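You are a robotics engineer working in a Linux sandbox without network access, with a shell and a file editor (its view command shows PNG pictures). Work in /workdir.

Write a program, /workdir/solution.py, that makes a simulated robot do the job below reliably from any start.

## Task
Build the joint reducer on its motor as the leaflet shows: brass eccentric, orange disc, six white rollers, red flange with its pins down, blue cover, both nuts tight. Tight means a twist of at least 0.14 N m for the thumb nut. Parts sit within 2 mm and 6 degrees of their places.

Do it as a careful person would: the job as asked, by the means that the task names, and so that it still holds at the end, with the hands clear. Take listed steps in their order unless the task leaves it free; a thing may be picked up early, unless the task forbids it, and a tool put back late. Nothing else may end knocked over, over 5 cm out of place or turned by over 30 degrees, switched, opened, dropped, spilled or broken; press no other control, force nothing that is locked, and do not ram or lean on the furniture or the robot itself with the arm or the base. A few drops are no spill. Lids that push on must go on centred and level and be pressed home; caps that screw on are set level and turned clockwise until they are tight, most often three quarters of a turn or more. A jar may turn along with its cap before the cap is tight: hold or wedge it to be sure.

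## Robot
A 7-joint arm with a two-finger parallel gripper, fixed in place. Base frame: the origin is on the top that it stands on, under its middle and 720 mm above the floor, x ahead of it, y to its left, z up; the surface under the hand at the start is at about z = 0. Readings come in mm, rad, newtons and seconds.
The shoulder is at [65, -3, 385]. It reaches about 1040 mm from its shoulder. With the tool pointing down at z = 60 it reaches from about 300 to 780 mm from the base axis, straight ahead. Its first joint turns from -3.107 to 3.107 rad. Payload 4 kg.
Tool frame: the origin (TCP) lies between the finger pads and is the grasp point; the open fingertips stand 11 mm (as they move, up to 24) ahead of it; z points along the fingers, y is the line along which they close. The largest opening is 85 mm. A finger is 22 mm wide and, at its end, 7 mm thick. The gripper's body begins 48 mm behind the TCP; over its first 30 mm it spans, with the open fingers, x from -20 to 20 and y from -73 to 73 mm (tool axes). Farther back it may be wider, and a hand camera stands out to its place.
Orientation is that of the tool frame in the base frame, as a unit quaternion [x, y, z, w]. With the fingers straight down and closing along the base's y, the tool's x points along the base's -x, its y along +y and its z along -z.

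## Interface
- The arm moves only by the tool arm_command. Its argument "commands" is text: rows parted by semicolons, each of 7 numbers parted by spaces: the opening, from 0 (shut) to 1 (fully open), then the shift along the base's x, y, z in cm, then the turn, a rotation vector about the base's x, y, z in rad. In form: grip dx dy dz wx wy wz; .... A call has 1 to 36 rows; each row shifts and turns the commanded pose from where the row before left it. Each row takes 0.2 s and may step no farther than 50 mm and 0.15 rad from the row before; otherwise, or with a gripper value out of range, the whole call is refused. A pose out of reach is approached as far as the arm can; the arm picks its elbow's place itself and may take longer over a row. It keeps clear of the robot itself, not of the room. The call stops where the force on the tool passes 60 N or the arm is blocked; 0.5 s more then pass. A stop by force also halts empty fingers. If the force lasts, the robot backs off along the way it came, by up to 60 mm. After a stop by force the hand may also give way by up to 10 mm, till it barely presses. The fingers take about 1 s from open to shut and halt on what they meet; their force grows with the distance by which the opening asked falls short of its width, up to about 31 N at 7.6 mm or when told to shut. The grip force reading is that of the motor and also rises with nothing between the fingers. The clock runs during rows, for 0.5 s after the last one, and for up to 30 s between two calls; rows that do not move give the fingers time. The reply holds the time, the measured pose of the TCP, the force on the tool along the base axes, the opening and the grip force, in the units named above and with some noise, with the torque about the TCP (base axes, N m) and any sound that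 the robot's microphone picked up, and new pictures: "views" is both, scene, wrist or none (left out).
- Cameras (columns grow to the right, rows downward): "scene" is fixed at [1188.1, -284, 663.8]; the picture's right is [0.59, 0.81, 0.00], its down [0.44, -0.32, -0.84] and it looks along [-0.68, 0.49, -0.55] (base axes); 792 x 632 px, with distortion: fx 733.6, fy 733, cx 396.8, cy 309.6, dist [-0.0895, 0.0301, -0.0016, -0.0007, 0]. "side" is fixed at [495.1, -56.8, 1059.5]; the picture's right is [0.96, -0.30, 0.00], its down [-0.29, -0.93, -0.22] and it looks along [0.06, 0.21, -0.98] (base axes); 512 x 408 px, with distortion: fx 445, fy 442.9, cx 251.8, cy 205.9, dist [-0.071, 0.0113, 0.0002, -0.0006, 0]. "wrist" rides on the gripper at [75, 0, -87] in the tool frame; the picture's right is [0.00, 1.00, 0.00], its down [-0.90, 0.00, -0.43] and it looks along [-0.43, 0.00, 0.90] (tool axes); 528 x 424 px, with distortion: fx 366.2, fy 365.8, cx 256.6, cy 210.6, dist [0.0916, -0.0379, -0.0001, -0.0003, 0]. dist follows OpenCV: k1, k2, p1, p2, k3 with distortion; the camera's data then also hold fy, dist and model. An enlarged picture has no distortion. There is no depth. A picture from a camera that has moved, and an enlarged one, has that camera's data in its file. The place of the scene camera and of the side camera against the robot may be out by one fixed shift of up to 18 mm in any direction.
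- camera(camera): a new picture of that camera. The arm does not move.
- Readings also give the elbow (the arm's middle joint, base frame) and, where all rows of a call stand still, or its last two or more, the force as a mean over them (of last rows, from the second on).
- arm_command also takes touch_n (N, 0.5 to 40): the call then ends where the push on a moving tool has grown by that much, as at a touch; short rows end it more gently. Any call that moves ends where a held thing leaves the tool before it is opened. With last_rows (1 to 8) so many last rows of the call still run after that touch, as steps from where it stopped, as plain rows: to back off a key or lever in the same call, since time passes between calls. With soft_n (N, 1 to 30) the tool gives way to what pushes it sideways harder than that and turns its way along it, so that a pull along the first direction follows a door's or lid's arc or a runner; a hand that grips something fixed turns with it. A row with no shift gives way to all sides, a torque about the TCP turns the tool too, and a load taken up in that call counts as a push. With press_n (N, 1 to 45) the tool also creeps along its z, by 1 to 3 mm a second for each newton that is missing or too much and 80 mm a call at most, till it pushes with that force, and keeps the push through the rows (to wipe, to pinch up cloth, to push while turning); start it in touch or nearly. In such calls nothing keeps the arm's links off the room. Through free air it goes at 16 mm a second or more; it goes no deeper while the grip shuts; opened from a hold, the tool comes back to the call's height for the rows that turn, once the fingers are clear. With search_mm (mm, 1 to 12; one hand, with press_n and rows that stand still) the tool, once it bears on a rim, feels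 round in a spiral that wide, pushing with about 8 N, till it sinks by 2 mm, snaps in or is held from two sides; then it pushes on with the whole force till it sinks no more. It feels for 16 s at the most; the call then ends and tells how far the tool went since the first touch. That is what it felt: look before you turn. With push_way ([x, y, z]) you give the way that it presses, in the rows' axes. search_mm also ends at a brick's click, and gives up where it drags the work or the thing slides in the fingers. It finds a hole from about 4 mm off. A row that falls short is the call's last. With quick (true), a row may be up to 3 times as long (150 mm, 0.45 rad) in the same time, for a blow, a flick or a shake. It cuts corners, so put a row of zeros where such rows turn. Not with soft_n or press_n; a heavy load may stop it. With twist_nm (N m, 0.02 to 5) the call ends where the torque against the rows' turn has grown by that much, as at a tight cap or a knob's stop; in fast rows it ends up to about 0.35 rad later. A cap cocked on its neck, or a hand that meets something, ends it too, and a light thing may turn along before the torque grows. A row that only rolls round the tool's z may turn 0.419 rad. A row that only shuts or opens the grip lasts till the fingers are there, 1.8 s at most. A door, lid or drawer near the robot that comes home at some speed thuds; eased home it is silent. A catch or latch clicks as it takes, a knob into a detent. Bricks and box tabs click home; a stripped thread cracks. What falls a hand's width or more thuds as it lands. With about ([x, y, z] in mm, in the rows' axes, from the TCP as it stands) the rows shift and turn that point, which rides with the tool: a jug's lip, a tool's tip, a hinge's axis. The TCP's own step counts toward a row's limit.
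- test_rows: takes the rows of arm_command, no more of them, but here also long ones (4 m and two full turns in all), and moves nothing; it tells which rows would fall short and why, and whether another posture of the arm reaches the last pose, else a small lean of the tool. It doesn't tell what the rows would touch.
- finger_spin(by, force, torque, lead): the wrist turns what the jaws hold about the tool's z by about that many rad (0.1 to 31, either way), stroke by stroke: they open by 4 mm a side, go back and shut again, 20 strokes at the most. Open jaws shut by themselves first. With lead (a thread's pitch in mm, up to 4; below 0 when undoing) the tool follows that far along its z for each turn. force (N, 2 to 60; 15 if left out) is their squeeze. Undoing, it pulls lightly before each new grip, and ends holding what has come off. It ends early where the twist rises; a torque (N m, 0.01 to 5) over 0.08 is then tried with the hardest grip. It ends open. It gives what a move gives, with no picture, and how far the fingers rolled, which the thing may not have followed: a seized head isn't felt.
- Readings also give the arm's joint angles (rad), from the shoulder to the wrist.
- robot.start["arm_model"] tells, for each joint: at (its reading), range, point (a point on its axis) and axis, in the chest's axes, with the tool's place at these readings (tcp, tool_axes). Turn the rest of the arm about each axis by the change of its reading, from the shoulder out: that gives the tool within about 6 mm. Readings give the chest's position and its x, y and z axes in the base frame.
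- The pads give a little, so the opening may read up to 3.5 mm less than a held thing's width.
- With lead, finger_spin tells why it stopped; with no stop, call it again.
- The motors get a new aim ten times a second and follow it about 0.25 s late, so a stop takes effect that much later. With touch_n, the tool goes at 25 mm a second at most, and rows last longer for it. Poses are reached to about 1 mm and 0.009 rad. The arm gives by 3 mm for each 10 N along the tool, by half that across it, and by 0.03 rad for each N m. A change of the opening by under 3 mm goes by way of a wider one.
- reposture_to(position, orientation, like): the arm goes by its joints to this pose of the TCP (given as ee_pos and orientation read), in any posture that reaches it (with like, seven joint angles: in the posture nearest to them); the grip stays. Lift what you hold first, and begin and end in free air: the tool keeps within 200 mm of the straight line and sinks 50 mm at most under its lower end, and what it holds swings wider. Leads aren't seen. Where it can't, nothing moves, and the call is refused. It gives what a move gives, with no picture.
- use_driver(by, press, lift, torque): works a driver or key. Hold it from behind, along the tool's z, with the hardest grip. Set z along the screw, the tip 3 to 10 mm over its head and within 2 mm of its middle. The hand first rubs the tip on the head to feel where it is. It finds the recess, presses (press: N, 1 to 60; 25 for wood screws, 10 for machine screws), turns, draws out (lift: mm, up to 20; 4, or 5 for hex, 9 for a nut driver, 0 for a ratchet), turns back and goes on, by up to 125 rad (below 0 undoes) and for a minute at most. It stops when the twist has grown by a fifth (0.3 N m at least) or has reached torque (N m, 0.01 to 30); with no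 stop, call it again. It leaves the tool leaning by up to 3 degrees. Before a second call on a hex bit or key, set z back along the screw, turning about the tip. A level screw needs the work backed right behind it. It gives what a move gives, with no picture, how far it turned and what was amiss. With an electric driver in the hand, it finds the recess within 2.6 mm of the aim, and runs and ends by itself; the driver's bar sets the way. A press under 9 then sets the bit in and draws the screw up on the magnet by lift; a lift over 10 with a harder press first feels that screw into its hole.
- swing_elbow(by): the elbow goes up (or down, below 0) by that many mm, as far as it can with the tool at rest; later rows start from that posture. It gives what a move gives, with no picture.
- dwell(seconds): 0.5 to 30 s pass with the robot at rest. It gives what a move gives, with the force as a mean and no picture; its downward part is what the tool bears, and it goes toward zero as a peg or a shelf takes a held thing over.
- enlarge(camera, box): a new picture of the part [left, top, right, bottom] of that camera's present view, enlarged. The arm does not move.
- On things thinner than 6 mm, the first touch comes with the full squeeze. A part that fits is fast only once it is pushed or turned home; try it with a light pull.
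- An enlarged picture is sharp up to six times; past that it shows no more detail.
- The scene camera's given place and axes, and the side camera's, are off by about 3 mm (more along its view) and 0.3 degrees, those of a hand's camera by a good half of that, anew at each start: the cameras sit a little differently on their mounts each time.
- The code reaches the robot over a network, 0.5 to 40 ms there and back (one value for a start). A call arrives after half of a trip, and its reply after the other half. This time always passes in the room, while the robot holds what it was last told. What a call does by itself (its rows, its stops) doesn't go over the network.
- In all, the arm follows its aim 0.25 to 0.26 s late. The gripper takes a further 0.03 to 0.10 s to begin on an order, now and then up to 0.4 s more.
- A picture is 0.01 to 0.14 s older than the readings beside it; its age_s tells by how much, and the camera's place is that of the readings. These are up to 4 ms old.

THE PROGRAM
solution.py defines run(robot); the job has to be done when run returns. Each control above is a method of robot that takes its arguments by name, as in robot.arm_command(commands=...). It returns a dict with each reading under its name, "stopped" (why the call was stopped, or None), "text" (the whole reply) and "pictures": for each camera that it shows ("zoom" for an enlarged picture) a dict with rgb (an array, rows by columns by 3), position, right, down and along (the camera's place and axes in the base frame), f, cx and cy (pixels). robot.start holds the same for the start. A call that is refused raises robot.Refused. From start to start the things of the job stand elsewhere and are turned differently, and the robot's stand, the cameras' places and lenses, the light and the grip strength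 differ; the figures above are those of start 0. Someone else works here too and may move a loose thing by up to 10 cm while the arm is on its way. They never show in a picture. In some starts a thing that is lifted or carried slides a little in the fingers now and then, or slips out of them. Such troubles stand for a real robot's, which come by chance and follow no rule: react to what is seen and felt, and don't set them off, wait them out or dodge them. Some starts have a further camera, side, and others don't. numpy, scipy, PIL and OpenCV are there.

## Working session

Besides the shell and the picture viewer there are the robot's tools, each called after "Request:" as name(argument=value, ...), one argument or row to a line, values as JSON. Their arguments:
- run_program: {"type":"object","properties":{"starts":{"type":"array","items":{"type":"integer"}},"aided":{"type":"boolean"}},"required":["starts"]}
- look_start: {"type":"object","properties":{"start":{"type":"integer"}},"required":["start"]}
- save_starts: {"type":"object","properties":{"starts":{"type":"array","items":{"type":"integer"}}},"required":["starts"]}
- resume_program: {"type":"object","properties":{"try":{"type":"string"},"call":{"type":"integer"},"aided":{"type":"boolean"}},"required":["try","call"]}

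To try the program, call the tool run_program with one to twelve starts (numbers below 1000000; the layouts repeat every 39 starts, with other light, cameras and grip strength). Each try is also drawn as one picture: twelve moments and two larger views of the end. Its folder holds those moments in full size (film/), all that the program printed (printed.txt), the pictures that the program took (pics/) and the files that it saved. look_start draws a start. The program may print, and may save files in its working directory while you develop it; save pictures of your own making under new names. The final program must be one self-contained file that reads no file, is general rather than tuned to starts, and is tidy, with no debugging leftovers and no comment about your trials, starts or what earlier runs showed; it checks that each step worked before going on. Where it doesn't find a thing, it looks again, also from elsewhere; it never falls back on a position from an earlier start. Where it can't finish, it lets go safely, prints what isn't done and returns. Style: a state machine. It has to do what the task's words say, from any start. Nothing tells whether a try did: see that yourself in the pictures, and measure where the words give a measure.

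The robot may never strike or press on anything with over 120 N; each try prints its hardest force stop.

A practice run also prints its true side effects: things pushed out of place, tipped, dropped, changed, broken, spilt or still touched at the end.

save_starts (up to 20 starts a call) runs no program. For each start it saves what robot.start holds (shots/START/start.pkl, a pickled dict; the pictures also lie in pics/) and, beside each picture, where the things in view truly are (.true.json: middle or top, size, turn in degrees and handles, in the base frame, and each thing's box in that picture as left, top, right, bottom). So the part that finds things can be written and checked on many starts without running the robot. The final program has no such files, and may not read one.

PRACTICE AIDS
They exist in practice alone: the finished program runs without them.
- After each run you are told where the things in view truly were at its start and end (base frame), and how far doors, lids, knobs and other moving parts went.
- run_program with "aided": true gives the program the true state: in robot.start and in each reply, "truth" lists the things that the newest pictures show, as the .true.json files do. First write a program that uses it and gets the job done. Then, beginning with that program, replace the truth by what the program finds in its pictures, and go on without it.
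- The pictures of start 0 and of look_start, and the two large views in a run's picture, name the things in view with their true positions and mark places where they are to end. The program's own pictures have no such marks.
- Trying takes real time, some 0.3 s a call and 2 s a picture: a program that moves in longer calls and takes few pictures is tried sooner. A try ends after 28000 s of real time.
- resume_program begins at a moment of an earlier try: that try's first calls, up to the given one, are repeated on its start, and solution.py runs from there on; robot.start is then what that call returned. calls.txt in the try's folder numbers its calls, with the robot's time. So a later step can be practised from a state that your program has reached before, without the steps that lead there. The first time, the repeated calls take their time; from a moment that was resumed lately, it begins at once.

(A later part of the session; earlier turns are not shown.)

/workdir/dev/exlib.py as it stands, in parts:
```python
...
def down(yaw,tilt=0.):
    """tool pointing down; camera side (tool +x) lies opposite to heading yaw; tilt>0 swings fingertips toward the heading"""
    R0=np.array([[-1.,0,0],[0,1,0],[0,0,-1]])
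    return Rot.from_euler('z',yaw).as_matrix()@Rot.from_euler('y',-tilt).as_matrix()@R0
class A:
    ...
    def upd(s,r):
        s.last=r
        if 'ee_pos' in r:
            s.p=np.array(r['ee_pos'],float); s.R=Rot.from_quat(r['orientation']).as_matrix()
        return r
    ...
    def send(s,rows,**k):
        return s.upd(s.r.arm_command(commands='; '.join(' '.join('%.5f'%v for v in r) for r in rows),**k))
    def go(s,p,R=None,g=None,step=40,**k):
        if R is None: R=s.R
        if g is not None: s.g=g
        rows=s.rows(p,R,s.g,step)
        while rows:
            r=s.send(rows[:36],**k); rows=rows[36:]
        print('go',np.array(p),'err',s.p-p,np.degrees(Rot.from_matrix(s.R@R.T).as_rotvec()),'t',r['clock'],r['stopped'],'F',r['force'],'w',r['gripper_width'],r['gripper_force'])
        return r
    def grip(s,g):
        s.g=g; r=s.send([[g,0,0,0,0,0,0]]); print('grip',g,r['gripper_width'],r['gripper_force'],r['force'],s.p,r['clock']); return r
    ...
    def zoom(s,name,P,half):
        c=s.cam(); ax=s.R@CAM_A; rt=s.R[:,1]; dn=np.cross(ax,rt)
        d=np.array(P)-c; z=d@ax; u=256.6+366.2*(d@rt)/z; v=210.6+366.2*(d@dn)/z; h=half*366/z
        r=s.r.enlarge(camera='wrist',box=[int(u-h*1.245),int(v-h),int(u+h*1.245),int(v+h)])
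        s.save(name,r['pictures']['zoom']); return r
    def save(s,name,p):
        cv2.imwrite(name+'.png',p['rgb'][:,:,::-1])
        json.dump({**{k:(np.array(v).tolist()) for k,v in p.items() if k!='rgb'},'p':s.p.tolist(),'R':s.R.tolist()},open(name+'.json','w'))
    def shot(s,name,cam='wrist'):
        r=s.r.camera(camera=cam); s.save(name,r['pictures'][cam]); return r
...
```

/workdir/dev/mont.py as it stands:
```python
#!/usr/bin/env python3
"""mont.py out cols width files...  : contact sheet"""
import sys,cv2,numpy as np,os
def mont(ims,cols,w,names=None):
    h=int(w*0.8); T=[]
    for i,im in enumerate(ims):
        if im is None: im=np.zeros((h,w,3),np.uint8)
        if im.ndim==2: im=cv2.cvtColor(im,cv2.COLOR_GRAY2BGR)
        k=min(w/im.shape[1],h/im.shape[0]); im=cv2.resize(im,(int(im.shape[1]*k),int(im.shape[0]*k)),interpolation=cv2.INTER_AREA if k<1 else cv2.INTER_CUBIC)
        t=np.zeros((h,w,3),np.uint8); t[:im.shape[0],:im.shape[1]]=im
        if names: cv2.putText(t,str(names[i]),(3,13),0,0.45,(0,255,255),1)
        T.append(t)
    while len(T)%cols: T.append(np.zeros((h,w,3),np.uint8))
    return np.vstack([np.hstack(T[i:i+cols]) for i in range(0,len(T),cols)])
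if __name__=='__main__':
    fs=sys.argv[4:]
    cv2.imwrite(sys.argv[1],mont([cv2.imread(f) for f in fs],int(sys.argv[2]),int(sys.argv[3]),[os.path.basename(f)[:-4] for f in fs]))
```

View /workdir/my/a.png

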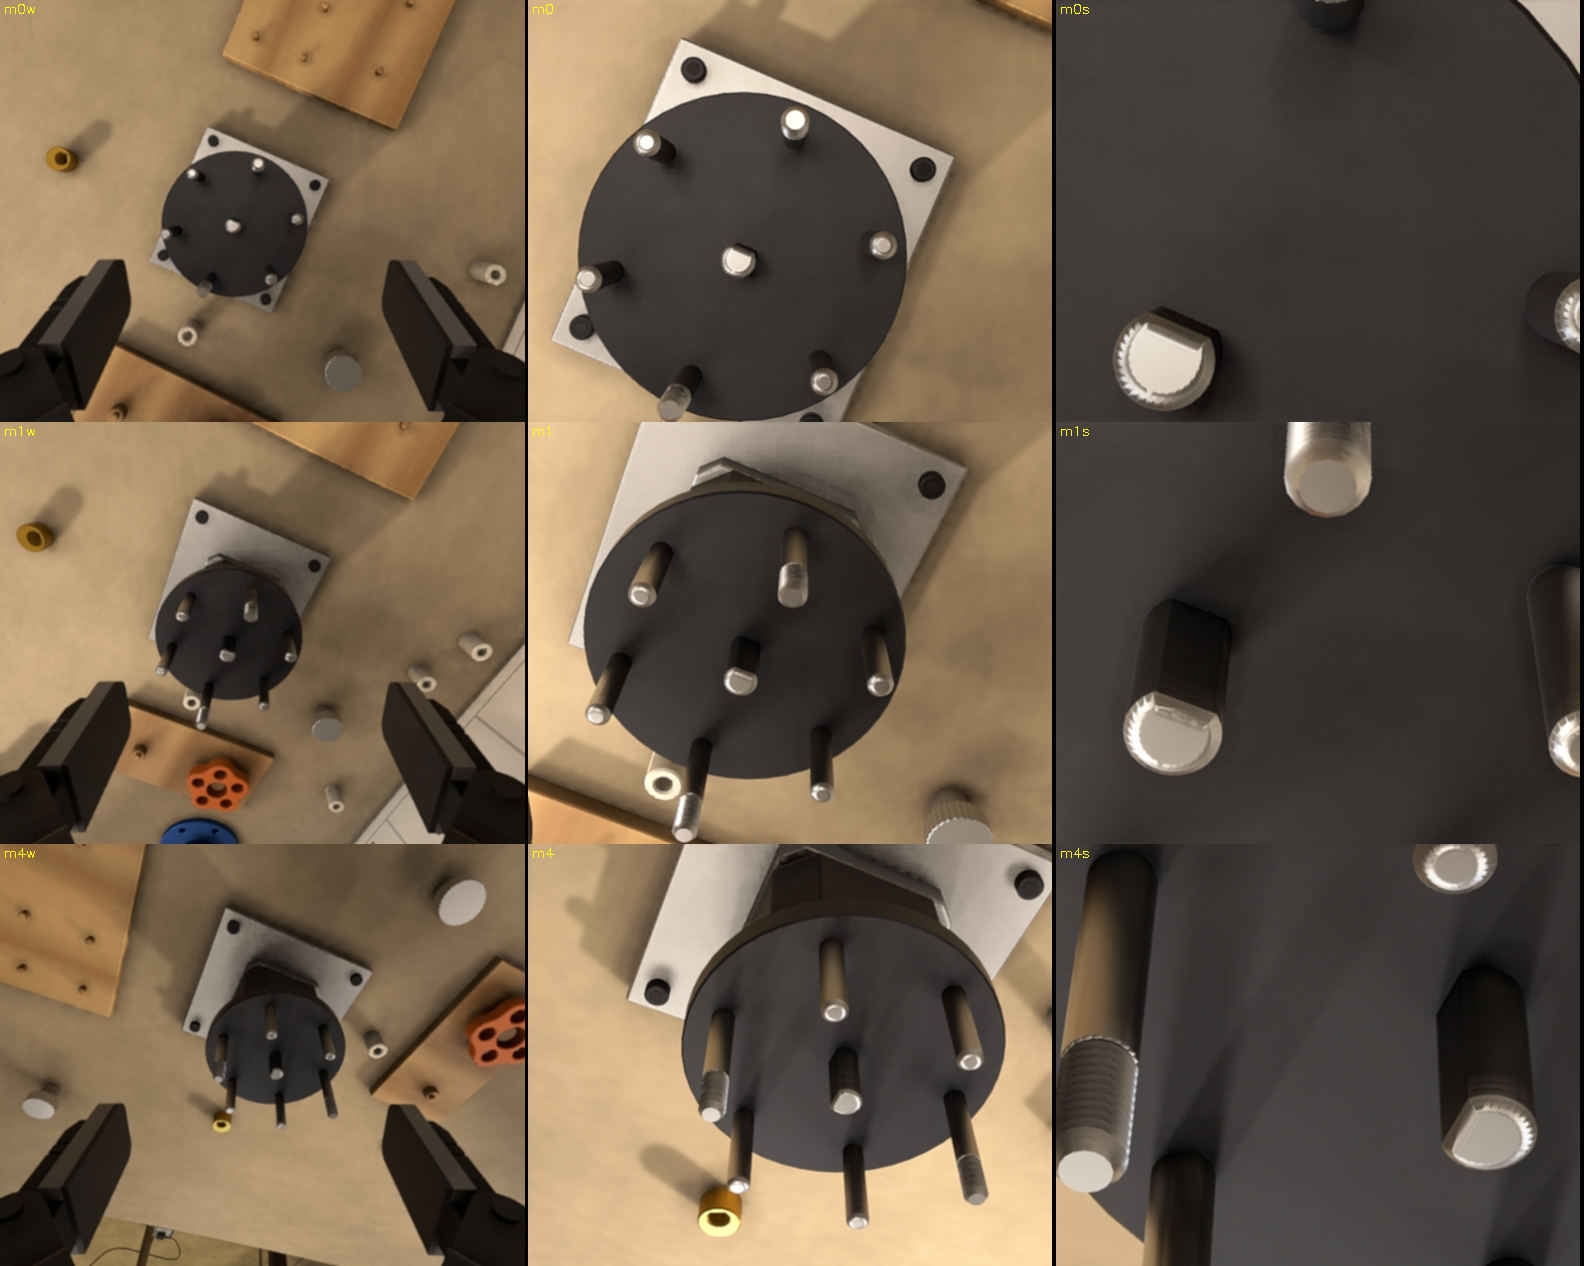

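View /workdir/my/b.png

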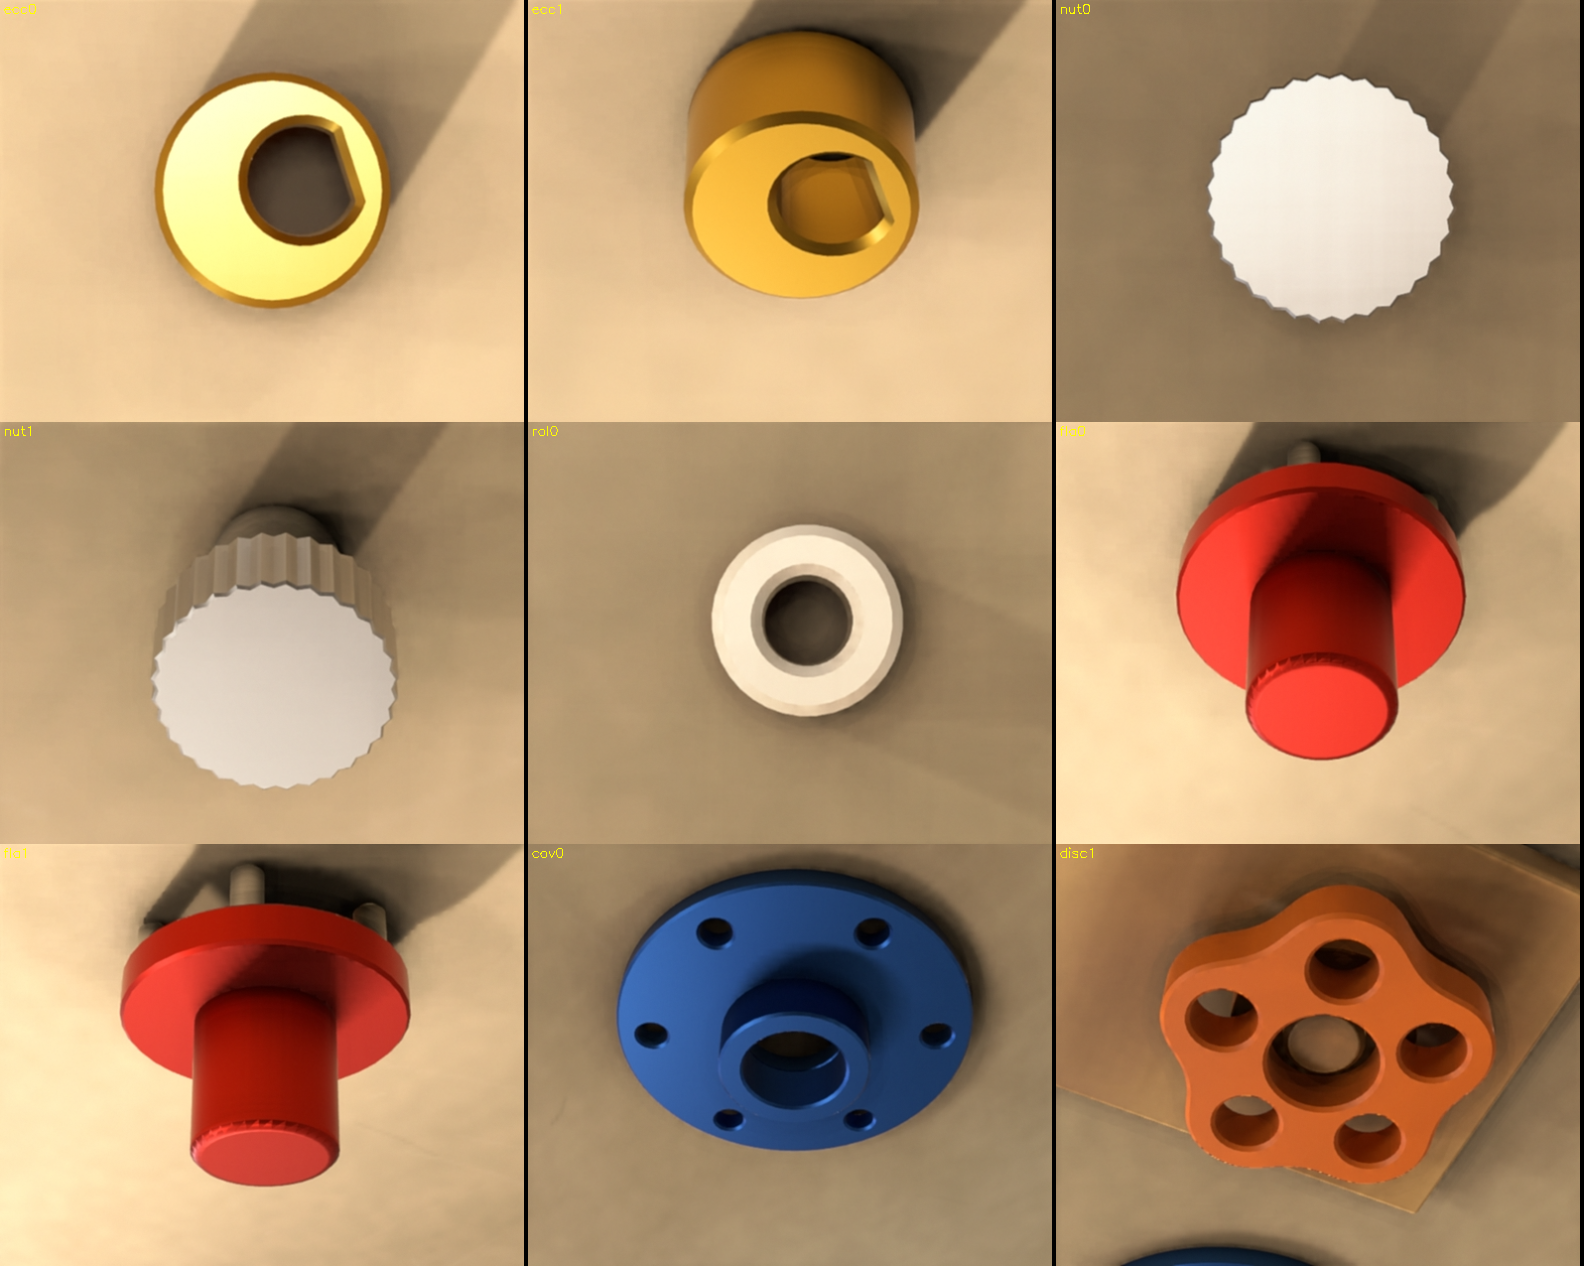

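```bash
cd /workdir; python3 -c "import torch" ; python3 -c "import sklearn"; python3 -c "import numba"; pip list 2>/dev/null | head -60; which gcc g++ cc; cat dev/exlib.py > solution.py; cat >> solution.py <<'EOF'
def run(robot):
    a=A(robot)
    sc=robot.start['pictures']['scene']
    def sz(name,P,half,cam='scene'):
        c=robot.start['pictures'][cam]
        d=np.array(P)-c['position']; z=d@c['along']; u=c['cx']+c['f']*(d@c['right'])/z; v=c['cy']+c['f']*(d@c['down'])/z; h=half*c['f']/z
        r=robot.enlarge(camera=cam,box=[int(u-h*1.25),int(v-h),int(u+h*1.25),int(v+h)]); a.save(name,r['pictures']['zoom'])
    P=np.array([600,-50,200.])
    d=P-sc['position']; az=np.arctan2(d[1],d[0]); print('az',az)
    r=robot.reposture_to(position=P.tolist(),orientation=Rot.from_matrix(down(az)).as_quat().tolist(),like=[0,0.8,0,1.3,0,1.0,0]); a.upd(r); print(r['text'])
    sz('g0',P+[0,0,90],150)
    a.go(P,down(az+np.pi/2)); sz('g1',P+[0,0,90],150); print(a.last['text'])
    a.grip(14/85); sz('g2',P+[0,0,20],60);a.shot('gw14')
    a.go(P,down(az)); sz('g3',P+[0,0,20],60)
    a.grip(0); a.shot('gw0'); sz('g4',P+[0,0,20],60)
    a.grip(30/85); a.shot('gw30'); sz('g5',P+[0,0,20],60)
    sz('ped',[60,0,80],250)
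    sz('ped2',[60,0,80],300,'side')
    # fine positioning
    rng=np.random.default_rng(0)
    for k in range(3):
        T=np.array([520,100,150.])+rng.uniform(-40,40,3); R=down(3.3+k*.3)
        for i in range(5): a.go(T,R)
        r=a.upd(robot.dwell(seconds=1)); print('dwell',a.p-T)
        p0=a.p.copy()
        for i in range(4):
            a.send([[a.g,0,0,-0.5,0,0,0]]); print('down5',a.p-p0)
        a.send([[a.g,0,0,0.5,0,0,0]]*4); print('up20',a.p-p0)
        a.send([[a.g,0,0,-0.5,0,0,0]]*4,touch_n=5); print('dn20 touch',a.p-p0,a.last['clock'])
        for i in range(4):
            a.send([[a.g,0.03,0,0,0,0,0]]); print('x.3',a.p-p0)
        for i in range(4):
            a.send([[a.g,-0.03,0,0,0,0,0]]); print('x-.3',a.p-p0)
    print(robot.test_rows(commands='1 60 0 0 0 0 0'))
    print(robot.test_rows(commands='1 6 0 0 0 0 0'))
    print({k:v for k,v in a.last.items()})
EOF
```

```text
Traceback (most recent call last):
  File "<string>", line 1, in <module>
    import torch
ModuleNotFoundError: No module named 'torch'
Traceback (most recent call last):
  File "<string>", line 1, in <module>
    import sklearn
ModuleNotFoundError: No module named 'sklearn'
Traceback (most recent call last):
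  File "<string>", line 1, in <module>
    import numba
ModuleNotFoundError: No module named 'numba'
which: no gcc in (/usr/local/sbin:/usr/local/bin:/usr/sbin:/usr/bin:/sbin:/bin)
which: no g++ in (/usr/local/sbin:/usr/local/bin:/usr/sbin:/usr/bin:/sbin:/bin)
which: no cc in (/usr/local/sbin:/usr/local/bin:/usr/sbin:/usr/bin:/sbin:/bin)
```

Request:
run_program(
  starts=[1],
)

```text
start 1: the program crashed; ended at 18 s after 16 calls; force stops 0; side effects: none; picture: runs/005_start1/film.png
truly, at the start (base frame, mm): brass eccentric middle [536.0, 68.0, 6.0], turned -64.0 degrees; lobed disc middle [686.0, 254.0, 22.0], turned 12.0 degrees; ring roller middle [615.0, 205.0, 10.0], turned -22.0 degrees; ring roller middle [672.0, 365.0, 10.0], turned -139.0 degrees; ring roller middle [262.0, 94.0, 10.0], turned -30.0 degrees; ring roller middle [276.0, 349.0, 10.0], turned 33.0 degrees; ring roller middle [488.0, 384.0, 10.0], turned 146.0 degrees; ring roller middle [527.0, 365.0, 10.0], turned -70.0 degrees; output flange middle [807.0, 55.0, 20.0], turned -132.0 degrees; reducer cover middle [797.0, 274.0, 9.0], turned -69.0 degrees; thumb nut middle [592.0, 313.0, 13.0], turned -88.0 degrees; thumb nut middle [384.0, 44.0, 13.0], turned 82.0 degrees; plug-in relay middle [145.0, 260.0, 17.0], turned 6.0 degrees; peg holder middle [360.0, 215.0, 8.0], turned 0.0 degrees; power connector middle [195.0, 190.0, 11.0], turned -5.0 degrees; motor connector middle [140.0, 175.0, 11.0], turned 3.0 degrees
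truly, at the end (base frame, mm): brass eccentric middle [536.0, 68.0, 6.0], turned -64.0 degrees; lobed disc middle [686.0, 254.0, 22.0], turned 12.0 degrees; ring roller middle [615.0, 205.0, 10.0], turned -22.0 degrees; ring roller middle [672.0, 365.0, 10.0], turned -139.0 degrees; ring roller middle [262.0, 94.0, 10.0], turned -30.0 degrees; ring roller middle [276.0, 349.0, 10.0], turned 33.0 degrees; ring roller middle [488.0, 384.0, 10.0], turned 146.0 degrees; ring roller middle [527.0, 365.0, 10.0], turned -70.0 degrees; output flange middle [807.0, 55.0, 20.0], turned -132.0 degrees; reducer cover middle [797.0, 274.0, 9.0], turned -69.0 degrees; thumb nut middle [592.0, 313.0, 13.0], turned -88.0 degrees; thumb nut middle [384.0, 44.0, 13.0], turned 82.0 degrees; disc holder middle [686.0, 223.0, 11.0], turned -3.0 degrees; peg holder middle [360.0, 215.0, 8.0], turned 0.0 degrees
az 2.5606182580425854
clock: 7.7
ee_pos: [600.0, -49.5, 200.4]
orientation: [0.958, -0.287, 0.0, -0.001]
force: [-0.3, -0.6, -0.4]
ft_torque: [0.01, 0.04, -0.02]
gripper_width: 85.1
gripper_force: 0.2
joint angles: [0.093, 0.759, 0.326, 1.454, -0.272, 0.972, -0.278]
elbow: [350.5, 23.2, 688.7]
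chest position: [0.0, 0.1, 384.7]
chest axes: [[1.0, 0.0, 0.0], [0.0, 1.0, 0.0], [0.0, 0.0, 1.0]]
go [600. -50. 200.] err [-0.6 -0.4  0.7] [0.1  0.05 0.26] t 10.8 None F [-0.9, -0.3, -0.9] w 85.1 0.0
clock: 10.8
ee_pos: [599.4, -50.4, 200.7]
orientation: [0.879, 0.477, 0.0, -0.001]
force: [-0.9, -0.3, -0.9]
ft_torque: [0.02, -0.01, 0.01]
gripper_width: 85.1
gripper_force: 0.0
joint angles: [-0.154, 0.754, -0.099, 1.44, 0.082, 0.953, 1.028]
elbow: [345.3, -52.8, 691.9]
joints allow a turn about the tool's z of: [4.887, -2.618]
chest position: [0.0, 0.1, 384.7]
chest axes: [[1.0, 0.0, 0.0], [0.0, 1.0, 0.0], [0.0, 0.0, 1.0]]
grip 0.16470588235294117 13.7 0.1 [0.1, 0.1, -0.7] [599.7 -50.5 200.6] 12.6
go [600. -50. 200.] err [-0.2 -0.7 -1.7] [0.   0.   0.19] t 15.7 None F [0.0, 0.2, -0.5] w 13.7 0.0
grip 0 0.0 18.5 [-0.5, -0.1, -0.3] [599.9 -50.6 198.2] 16.7
grip 0.35294117647058826 29.9 0.1 [-0.4, 0.1, -0.6] [599.9 -50.6 198.2] 18.0
Traceback (most recent call last):
  File "solution.py", line 65, in run
    sz('ped',[60,0,80],250)
    ~~^^^^^^^^^^^^^^^^^^^^^
  File "solution.py", line 55, in sz
    r=robot.enlarge(camera=cam,box=[int(u-h*1.25),int(v-h),int(u+h*1.25),int(v+h)]); a.save(name,r['pictures']['zoom'])
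Refused: -84 is not a number from 0 to 792
```

```bash
cd /workdir; cat runs/005_start1/printed.txt | cut -c1-600
```

```text
az 2.5606182580425854
clock: 7.7
ee_pos: [600.0, -49.5, 200.4]
orientation: [0.958, -0.287, 0.0, -0.001]
force: [-0.3, -0.6, -0.4]
ft_torque: [0.01, 0.04, -0.02]
gripper_width: 85.1
gripper_force: 0.2
joint angles: [0.093, 0.759, 0.326, 1.454, -0.272, 0.972, -0.278]
elbow: [350.5, 23.2, 688.7]
chest position: [0.0, 0.1, 384.7]
chest axes: [[1.0, 0.0, 0.0], [0.0, 1.0, 0.0], [0.0, 0.0, 1.0]]
go [600. -50. 200.] err [-0.6 -0.4  0.7] [0.1  0.05 0.26] t 10.8 None F [-0.9, -0.3, -0.9] w 85.1 0.0
clock: 10.8
ee_pos: [599.4, -50.4, 200.7]
orientation: [0.879, 0.477, 0.0, -0.001]
force: [-0.9, -0.3, -0.9]
ft_torque: [0.02, -0.01, 0.01]
gripper_width: 85.1
gripper_force: 0.0
joint angles: [-0.154, 0.754, -0.099, 1.44, 0.082, 0.953, 1.028]
elbow: [345.3, -52.8, 691.9]
joints allow a turn about the tool's z of: [4.887, -2.618]
chest position: [0.0, 0.1, 384.7]
chest axes: [[1.0, 0.0, 0.0], [0.0, 1.0, 0.0], [0.0, 0.0, 1.0]]
grip 0.16470588235294117 13.7 0.1 [0.1, 0.1, -0.7] [599.7 -50.5 200.6] 12.6
go [600. -50. 200.] err [-0.2 -0.7 -1.7] [0.   0.   0.19] t 15.7 None F [0.0, 0.2, -0.5] w 13.7 0.0
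grip 0 0.0 18.5 [-0.5, -0.1, -0.3] [599.9 -50.6 198.2] 16.7
grip 0.35294117647058826 29.9 0.1 [-0.4, 0.1, -0.6] [599.9 -50.6 198.2] 18.0
Traceback (most recent call last):
  File "solution.py", line 65, in run
    sz('ped',[60,0,80],250)
    ~~^^^^^^^^^^^^^^^^^^^^^
  File "solution.py", line 55, in sz
    r=robot.enlarge(camera=cam,box=[int(u-h*1.25),int(v-h),int(u+h*1.25),int(v+h)]); a.save(name,r['pictures']['zoom'])
Refused: -84 is not a number from 0 to 792
```

```bash
cd /workdir/runs/005_start1; python3 - <<'EOF'
import cv2,json,numpy as np,sys
sys.path.insert(0,'/workdir/dev'); from mont import mont
ims=[]
for n,ax in (('g0',1),('g1',0),('g2',0),('g3',1)):
    im=cv2.imread(n+'.png'); j=json.load(open(n+'.json')); p=np.array(j['p']);R=np.array(j['R'])
    def pr(P):
        d=P-j['position']; z=d@j['along']; return np.stack([j['cx']+j['f']*(d@j['right'])/z,j['cy']+j['f']*(d@j['down'])/z],-1)
    big=n in('g0','g1')
    A,Z=np.meshgrid(np.arange(-120,121,0.4) if big else np.arange(-60,61,.2),np.arange(-240,40,0.4) if big else np.arange(-70,40,.2))
    P=p+A[...,None]*R[:,ax]+Z[...,None]*R[:,2]
    uv=pr(P).astype(np.float32); o=cv2.remap(im,uv[...,0],uv[...,1],cv2.INTER_LINEAR)
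    o=(255*(o/255.)**0.6).astype(np.uint8)
    s=20 if big else 10; k=2.5 if big else 5
    for a in range(int(A.min()),int(A.max())+1,s):
        x=int((a-A.min())*k); cv2.line(o,(x,0),(x,o.shape[0]),(0,200,0) if a else (0,0,255),1); cv2.putText(o,str(a),(x+1,o.shape[0]-5),0,.35,(0,0,0))
    for z in range(int(Z.min()),int(Z.max())+1,s):
        y=int((z-Z.min())*k); cv2.line(o,(0,y),(o.shape[1],y),(0,200,0) if z else (0,0,255),1); cv2.putText(o,str(z),(1,y-1),0,.35,(0,0,0))
    ims.append(o)
cv2.imwrite('/workdir/my/a.png',np.vstack([np.hstack(ims[:2])[:,:1200],np.hstack(ims[2:])[:,:1200]]))
EOF
python3 ../../dev/mont.py ../../my/b.png 3 528 gw0.png gw14.png gw30.png
cd /workdir; python3 - <<'EOF'
s=open('solution.py').read()
i=s.index("    sz('g0'"); j=s.index("    # fine pos")
open('solution.py','w').write(s[:i]+s[j:])
EOF
```

```text
(no output)
```

View /workdir/my/a.png

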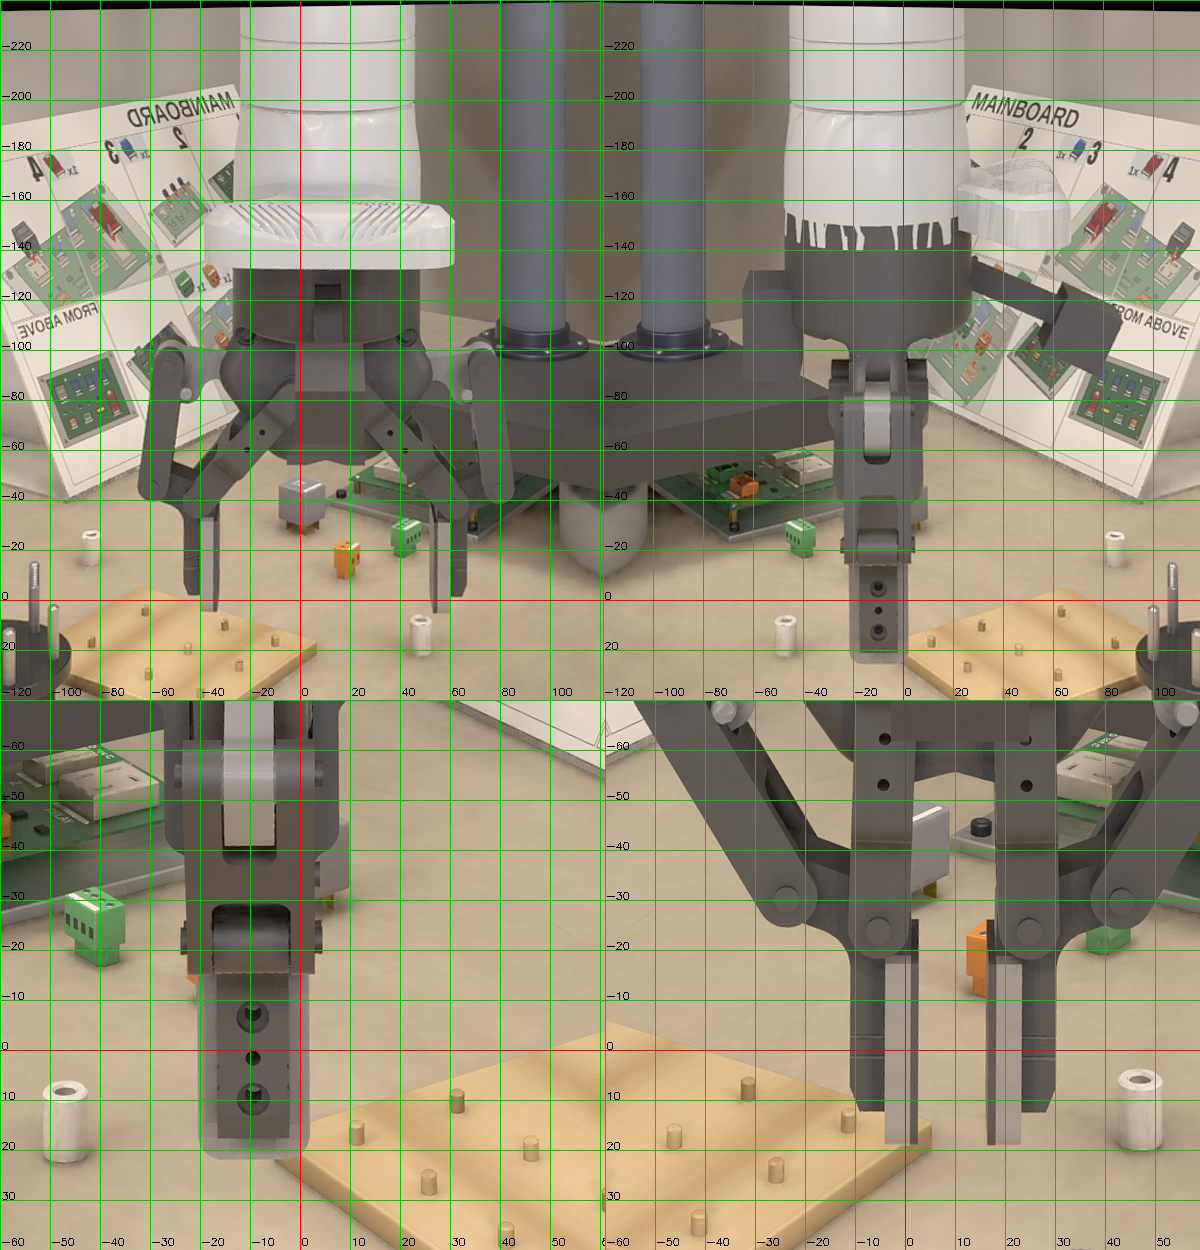

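View /workdir/my/b.png

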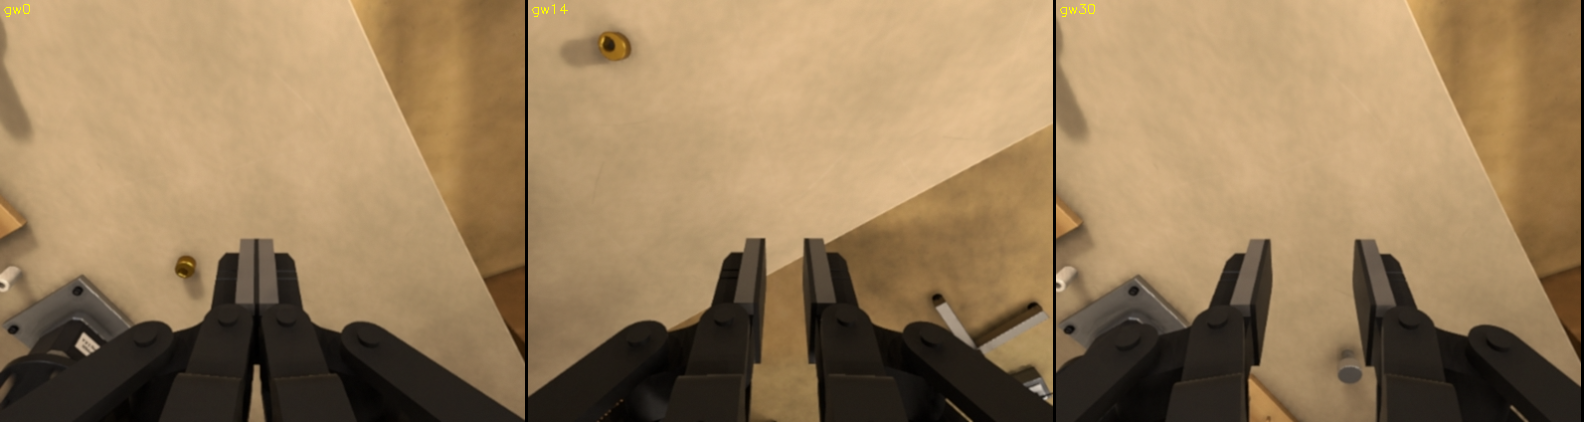

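Request:
run_program(
  starts=[1],
)

```text
start 1: the program ran to its end; ended at 60 s after 63 calls; force stops 0; side effects: none; picture: runs/006_start1/film.png
truly, at the start (base frame, mm): brass eccentric middle [536.0, 68.0, 6.0], turned -64.0 degrees; lobed disc middle [686.0, 254.0, 22.0], turned 12.0 degrees; ring roller middle [615.0, 205.0, 10.0], turned -22.0 degrees; ring roller middle [672.0, 365.0, 10.0], turned -139.0 degrees; ring roller middle [262.0, 94.0, 10.0], turned -30.0 degrees; ring roller middle [276.0, 349.0, 10.0], turned 33.0 degrees; ring roller middle [488.0, 384.0, 10.0], turned 146.0 degrees; ring roller middle [527.0, 365.0, 10.0], turned -70.0 degrees; output flange middle [807.0, 55.0, 20.0], turned -132.0 degrees; reducer cover middle [797.0, 274.0, 9.0], turned -69.0 degrees; thumb nut middle [592.0, 313.0, 13.0], turned -88.0 degrees; thumb nut middle [384.0, 44.0, 13.0], turned 82.0 degrees; plug-in relay middle [145.0, 260.0, 17.0], turned 6.0 degrees; peg holder middle [360.0, 215.0, 8.0], turned 0.0 degrees; power connector middle [195.0, 190.0, 11.0], turned -5.0 degrees; motor connector middle [140.0, 175.0, 11.0], turned 3.0 degrees
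truly, at the end (base frame, mm): brass eccentric middle [536.0, 68.0, 6.0], turned -64.0 degrees; lobed disc middle [686.0, 254.0, 22.0], turned 12.0 degrees; ring roller middle [615.0, 205.0, 10.0], turned -22.0 degrees; ring roller middle [672.0, 365.0, 10.0], turned -139.0 degrees; ring roller middle [262.0, 94.0, 10.0], turned -30.0 degrees; ring roller middle [276.0, 349.0, 10.0], turned 33.0 degrees; ring roller middle [488.0, 384.0, 10.0], turned 146.0 degrees; ring roller middle [527.0, 365.0, 10.0], turned -70.0 degrees; output flange middle [807.0, 55.0, 20.0], turned -132.0 degrees; reducer cover middle [797.0, 274.0, 9.0], turned -69.0 degrees; thumb nut middle [592.0, 313.0, 13.0], turned -88.0 degrees; thumb nut middle [384.0, 44.0, 13.0], turned 82.0 degrees; disc holder middle [686.0, 223.0, 11.0], turned -3.0 degrees; peg holder middle [360.0, 215.0, 8.0], turned 0.0 degrees; power connector middle [195.0, 190.0, 11.0], turned -5.0 degrees; reducer leaflet middle [608.0, 515.0, 133.0], turned 0.0 degrees
  0.  -19.1]
x.3 [  0.5   0.  -19.1]
x.3 [  0.5   0.  -19.1]
x-.3 [  0.5   0.  -19.1]
x-.3 [  0.5   0.  -19.1]
x-.3 [  0.5   0.  -19.1]
x-.3 [  0.2  -0.5 -19.1]
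go [528.53 118.36 153.49] err [-1.23 -0.26 -1.79] [-0.13  0.32 -0.38] t 43.8 None F [-0.1, -0.3, -0.2] w 85.1 0.0
go [528.53 118.36 153.49] err [-0.63  1.14 -0.09] [ 0.15 -0.06 -0.02] t 44.5 None F [0.4, 0.7, -0.7] w 85.1 0.1
go [528.53 118.36 153.49] err [0.57 0.64 1.11] [ 0.19 -0.17 -0.02] t 45.3 None F [0.0, -0.4, -0.1] w 85.1 0.0
go [528.53 118.36 153.49] err [0.07 0.14 0.51] [-0.15  0.06  0.13] t 46.0 None F [0.3, 0.6, 0.4] w 85.1 0.0
go [528.53 118.36 153.49] err [0.07 0.14 0.21] [-0.15  0.06  0.09] t 46.8 None F [-0.1, 0.0, 0.1] w 85.1 0.1
dwell [0.07 0.14 0.21]
down5 [-0.2 -0.8 -5.3]
down5 [  0.3  -0.7 -10.2]
down5 [ -0.7  -1.5 -15.2]
down5 [ -0.4  -1.5 -19.2]
up20 [ 0.9 -2.   0. ]
dn20 touch [  0.7  -2.5 -19.8] 53.9
x.3 [  0.5  -2.5 -19.8]
x.3 [  0.6  -2.4 -19.8]
x.3 [  1.4  -1.6 -19.7]
x.3 [  1.3  -1.7 -19.8]
x-.3 [  1.4  -1.7 -19.7]
x-.3 [  0.5  -0.8 -19.9]
x-.3 [  0.7  -0.9 -19.8]
x-.3 [  0.   -1.5 -19.3]
{'stopped': None, 'text': 'would fall short: row 1 (row 1: joint 4 at its end (1 is at the shoulder); short by 344.0 mm and 0.0 rad; no clear posture reaches the last pose from here)', 'would fall short': 'row 1 (row 1: joint 4 at its end (1 is at the shoulder); short by 344.0 mm and 0.0 rad; no clear posture reaches the last pose from here)', 'pictures': {}}
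{'stopped': None, 'text': 'every row is in reach', 'every row is in reach': '', 'pictures': {}}
{'stopped': None, 'text': "clock: 59.8\nee_pos: [528.6, 117.0, 134.4]\norientation: [0.929, 0.371, -0.001, 0.001]\nforce: [-1.2, 0.3, 0.8]\nft_torque: [-0.02, 0.03, 0.04]\ngripper_width: 85.1\ngripper_force: 0.1\njoint angles: [0.202, 0.759, -0.063, 1.714, 0.073, 0.674, 0.456]\nelbow: [344.2, 53.1, 690.1]\njoints allow a turn about the tool's z of: [4.538, -3.491]\nchest position: [0.0, 0.1, 384.7]\nchest axes: [[1.0, 0.0, 0.0], [0.0, 1.0, 0.0], [0.0, 0.0, 1.0]]", 'clock': 59.8, 'ee_pos': [528.6, 117.0, 134.4], 'orientation': [0.929, 0.371, -0.001, 0.001], 'force': [-1.2, 0.3, 0.8], 'ft_torque': [-0.02, 0.03, 0.04], 'gripper_width': 85.1, 'gripper_force': 0.1, 'joint angles': [0.202, 0.759, -0.063, 1.714, 0.073, 0.674, 0.456], 'elbow': [344.2, 53.1, 690.1], "joints allow a turn about the tool's z of": [4.538, -3.491], 'chest position': [0.0, 0.1, 384.7], 'chest axes': [[1.0, 0.0, 0.0], [0.0, 1.0, 0.0], [0.0, 0.0, 1.0]], 'pictures': {}}
```

```bash
cd /workdir; cat runs/006_start1/printed.txt | cut -c1-900 | sed -e 's/None F.*//' | tail -n +14
```

```text
go [530.96  81.58 113.28] err [1.44 0.12 1.02] [-0.11 -0.12 -0.24] t 10.2 
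go [530.96  81.58 113.28] err [ 1.24 -0.18  1.02] [-0.11 -0.12  0.33] t 10.9 
go [530.96  81.58 113.28] err [ 0.44  0.62 -0.08] [ 0.22  0.13 -0.13] t 11.7 
go [530.96  81.58 113.28] err [-1.16  0.42 -0.18] [ 0.21  0.25 -0.13] t 12.4 
dwell [-1.06  0.42 -0.08]
down5 [-0.3 -0.7 -5.1]
down5 [ -0.4  -0.7 -10.9]
down5 [ -0.3   0.7 -14.7]
down5 [  0.3   0.9 -19.3]
up20 [ 1.   0.3 -0.2]
dn20 touch [  1.3  -0.6 -19.9] 19.6
x.3 [  1.3  -0.7 -19.9]
x.3 [  0.6   0.  -19.8]
x.3 [  0.9   0.1 -20.8]
x.3 [  1.3  -1.  -19.7]
x-.3 [  1.4  -0.8 -20.8]
x-.3 [  1.4  -0.8 -20.7]
x-.3 [  1.4  -0.8 -20.7]
x-.3 [  1.4  -0.8 -20.7]
go [481.32 125.06 183.02] err [-2.52 -0.16 -1.02] [-0.26 -0.41  0.09] t 26.6 
go [481.32 125.06 183.02] err [ 0.58  0.54 -0.12] [0.09 0.14 0.09] t 27.4 
go [481.32 125.06 183.02] err [-0.02 -0.36  0.88] [0.09 0.14 0.09] t 28.1 
go [481.32 125.06 183.02] err [ 0.58  0.64 -0.42] [-0.28 -0.3   0.09] t 28.9 
go [481.32 125.06 183.02] err [0.78 0.54 0.68] [0.09 0.14 0.09] t 29.6 
dwell [0.68 0.44 0.58]
down5 [-0.1 -0.1 -4.2]
down5 [ 0.3  0.2 -8.7]
down5 [ -0.1  -0.6 -15. ]
down5 [ -0.2  -0.4 -18.8]
up20 [0.7 0.8 0.1]
dn20 touch [  0.6   0.  -19.2] 36.8
x.3 [  0.5   0.  -19.1]
x.3 [  0.5   0.  -19.1]
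x.3 [  0.5   0.  -19.1]
x.3 [  0.5   0.  -19.1]
x-.3 [  0.5   0.  -19.1]
x-.3 [  0.5   0.  -19.1]
x-.3 [  0.5   0.  -19.1]
x-.3 [  0.2  -0.5 -19.1]
go [528.53 118.36 153.49] err [-1.23 -0.26 -1.79] [-0.13  0.32 -0.38] t 43.8 
go [528.53 118.36 153.49] err [-0.63  1.14 -0.09] [ 0.15 -0.06 -0.02] t 44.5 
go [528.53 118.36 153.49] err [0.57 0.64 1.11] [ 0.19 -0.17 -0.02] t 45.3 
go [528.53 118.36 153.49] err [0.07 0.14 0.51] [-0.15  0.06  0.13] t 46.0 
go [528.53 118.36 153.49] err [0.07 0.14 0.21] [-0.15  0.06  0.09] t 46.8 
dwell [0.07 0.14 0.21]
down5 [-0.2 -0.8 -5.3]
down5 [  0.3  -0.7 -10.2]
down5 [ -0.7  -1.5 -15.2]
down5 [ -0.4  -1.5 -19.2]
up20 [ 0.9 -2.   0. ]
dn20 touch [  0.7  -2.5 -19.8] 53.9
x.3 [  0.5  -2.5 -19.8]
x.3 [  0.6  -2.4 -19.8]
x.3 [  1.4  -1.6 -19.7]
x.3 [  1.3  -1.7 -19.8]
x-.3 [  1.4  -1.7 -19.7]
x-.3 [  0.5  -0.8 -19.9]
x-.3 [  0.7  -0.9 -19.8]
x-.3 [  0.   -1.5 -19.3]
{'stopped': None, 'text': 'would fall short: row 1 (row 1: joint 4 at its end (1 is at the shoulder); short by 344.0 mm and 0.0 rad; no clear posture reaches the last pose from here)', 'would fall short': 'row 1 (row 1: joint 4 at its end (1 is at the shoulder); short by 344.0 mm and 0.0 rad; no clear posture reaches the last pose from here)', 'pictures': {}}
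{'stopped': None, 'text': 'every row is in reach', 'every row is in reach': '', 'pictures': {}}
{'stopped': None, 'text': "clock: 59.8\nee_pos: [528.6, 117.0, 134.4]\norientation: [0.929, 0.371, -0.001, 0.001]\nforce: [-1.2, 0.3, 0.8]\nft_torque: [-0.02, 0.03, 0.04]\ngripper_width: 85.1\ngripper_force: 0.1\njoint angles: [0.202, 0.759, -0.063, 1.714, 0.073, 0.674, 0.456]\nelbow: [344.2, 53.1, 690.1]\njoints allow a turn about the tool's z of: [4.538, -3.491]\nchest position: [0.0, 0.1, 384.7]\nchest axes: [[1.0, 0.0, 0.0], [0.0, 1.0, 0.0], [0.0, 0.0, 1.0]]", 'clock': 59.8, 'ee_pos': [528.6, 117.0, 134.4], 'orientation': [0.929, 0.371, -0.001, 0.001], 'force': [-1.2, 0.3, 0.8], 'ft_torque': [-0.02, 0.03, 0.04], 'gripper_width': 85.1, 'gripper_force': 0.1, 'joint angles': [0.202, 0.759, -0.063, 1.714, 0.073, 0.674, 0.456], 'elbow': [344.2, 53.1, 690.1], "joints allow a turn about the tool's z of": [4.538, -3.491], 'chest position': [0.0, 0.1, 384.7], 'chest axes': [[1.0, 0.0, 0.0], [
```

```bash
cd /workdir; python3 - <<'EOF'
import pickle,numpy as np,cv2,sys
from scipy.spatial.transform import Rotation as Rot
sys.path.insert(0,'dev'); from mont import mont
np.set_printoptions(precision=4,suppress=True,linewidth=200)
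ims=[]
for s in range(0,39,3):
    d=pickle.load(open(f'shots/{s}/start.pkl','rb')); w=d['pictures']['wrist']
    R=Rot.from_quat(d['orientation']).as_matrix()
    print(s,(R.T@(w['position']-d['ee_pos'])).round(1),R.T@w['right'],R.T@w['along'],w['f'],w['fy'],w['cx'],w['cy'],w['dist'][:2])
    ims.append(w['rgb'][240:320,80:180,::-1])
cv2.imwrite('my/a.png',mont(ims[:12],6,250))
for s in (0,9,11,13,16,20,27,34):
    import json,glob
    T={}
    for f in glob.glob(f'shots/{s}/pics/*.true.json'):
        for t in json.load(open(f))['things']:
            T[(t['name'],tuple(t['centre']))]=t
    print(s,[(t['name'],t['centre'],t['yaw'],t['size']) for t in T.values() if 'leaf' in t['name'] or 'holder' in t['name']])
EOF
```

```text
0 [ 74.8  -1.1 -87. ] [ 0.0008  1.     -0.0011] [-0.4297  0.0013  0.9031] 366.2 365.8 256.6 210.6 [ 0.0916 -0.0379]
3 [ 74.1  -0.5 -87.3] [-0.0012  1.      0.0009] [-0.4298 -0.0013  0.903 ] 366.2 365.8 256.6 210.6 [ 0.0916 -0.0379]
6 [ 76.   -1.  -87.3] [ 0.001   1.     -0.0004] [-0.4302  0.0009  0.9028] 366.2 365.8 256.6 210.6 [ 0.0916 -0.0379]
9 [ 76.2   0.9 -87.1] [-0.0003  1.      0.    ] [-0.4303 -0.0001  0.9027] 366.2 365.8 256.6 210.6 [ 0.0916 -0.0379]
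12 [ 76.2   0.5 -87.1] [-0.0001  1.     -0.0011] [-0.4314  0.0009  0.9021] 366.2 365.8 256.6 210.6 [ 0.0916 -0.0379]
15 [ 74.2  -0.2 -87. ] [-0.0015  1.      0.    ] [-0.4306 -0.0006  0.9026] 366.2 365.8 256.6 210.6 [ 0.0916 -0.0379]
18 [ 75.8  -1.1 -87.1] [0.0022 1.     0.0018] [-0.4309 -0.0007  0.9024] 366.2 365.8 256.6 210.6 [ 0.0916 -0.0379]
21 [ 76.   -1.  -87.3] [0.0008 1.     0.0009] [-0.4299 -0.0005  0.9029] 366.2 365.8 256.6 210.6 [ 0.0916 -0.0379]
24 [ 75.8   0.2 -87.2] [-0.0004  1.     -0.0004] [-0.431   0.0002  0.9024] 366.2 365.8 256.6 210.6 [ 0.0916 -0.0379]
27 [ 74.3   0.2 -87.2] [0.0002 1.     0.0002] [-0.4306 -0.0001  0.9025] 366.2 365.8 256.6 210.6 [ 0.0916 -0.0379]
30 [ 76.2  -0.5 -87.3] [-0.0011  1.      0.0006] [-0.4309 -0.0011  0.9024] 366.2 365.8 256.6 210.6 [ 0.0916 -0.0379]
33 [ 75.1  -1.1 -87.4] [ 0.0015  1.     -0.0003] [-0.4305  0.0009  0.9026] 366.2 365.8 256.6 210.6 [ 0.0916 -0.0379]
36 [ 75.7   1.1 -87.3] [-0.0002  1.      0.0004] [-0.4315 -0.0005  0.9022] 366.2 365.8 256.6 210.6 [ 0.0916 -0.0379]
0 [('reducer leaflet', [435.0, 493.0, 133.0], 0.0, [420.0, 193.0, 265.0]), ('mainboard leaflet', [-5.0, 529.0, 133.0], 0.0, [420.0, 193.0, 265.0]), ('peg holder', [341.0, 255.0, 8.0], -14.0, [116.0, 140.0, 15.0])]
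9 [('disc holder', [652.0, -280.0, 11.0], -44.0, [76.0, 140.0, 21.0]), ('peg holder', [442.0, -67.0, 8.0], -45.0, [116.0, 140.0, 15.0])]
11 []
13 []
16 []
20 [('reducer leaflet', [591.0, 221.0, 133.0], -45.0, [420.0, 193.0, 265.0]), ('peg holder', [301.0, 74.0, 8.0], -45.0, [116.0, 140.0, 15.0])]
27 []
34 [('reducer leaflet', [571.0, 308.0, 133.0], -90.0, [420.0, 193.0, 265.0]), ('disc holder', [267.0, 136.0, 11.0], -98.0, [76.0, 140.0, 21.0])]
```

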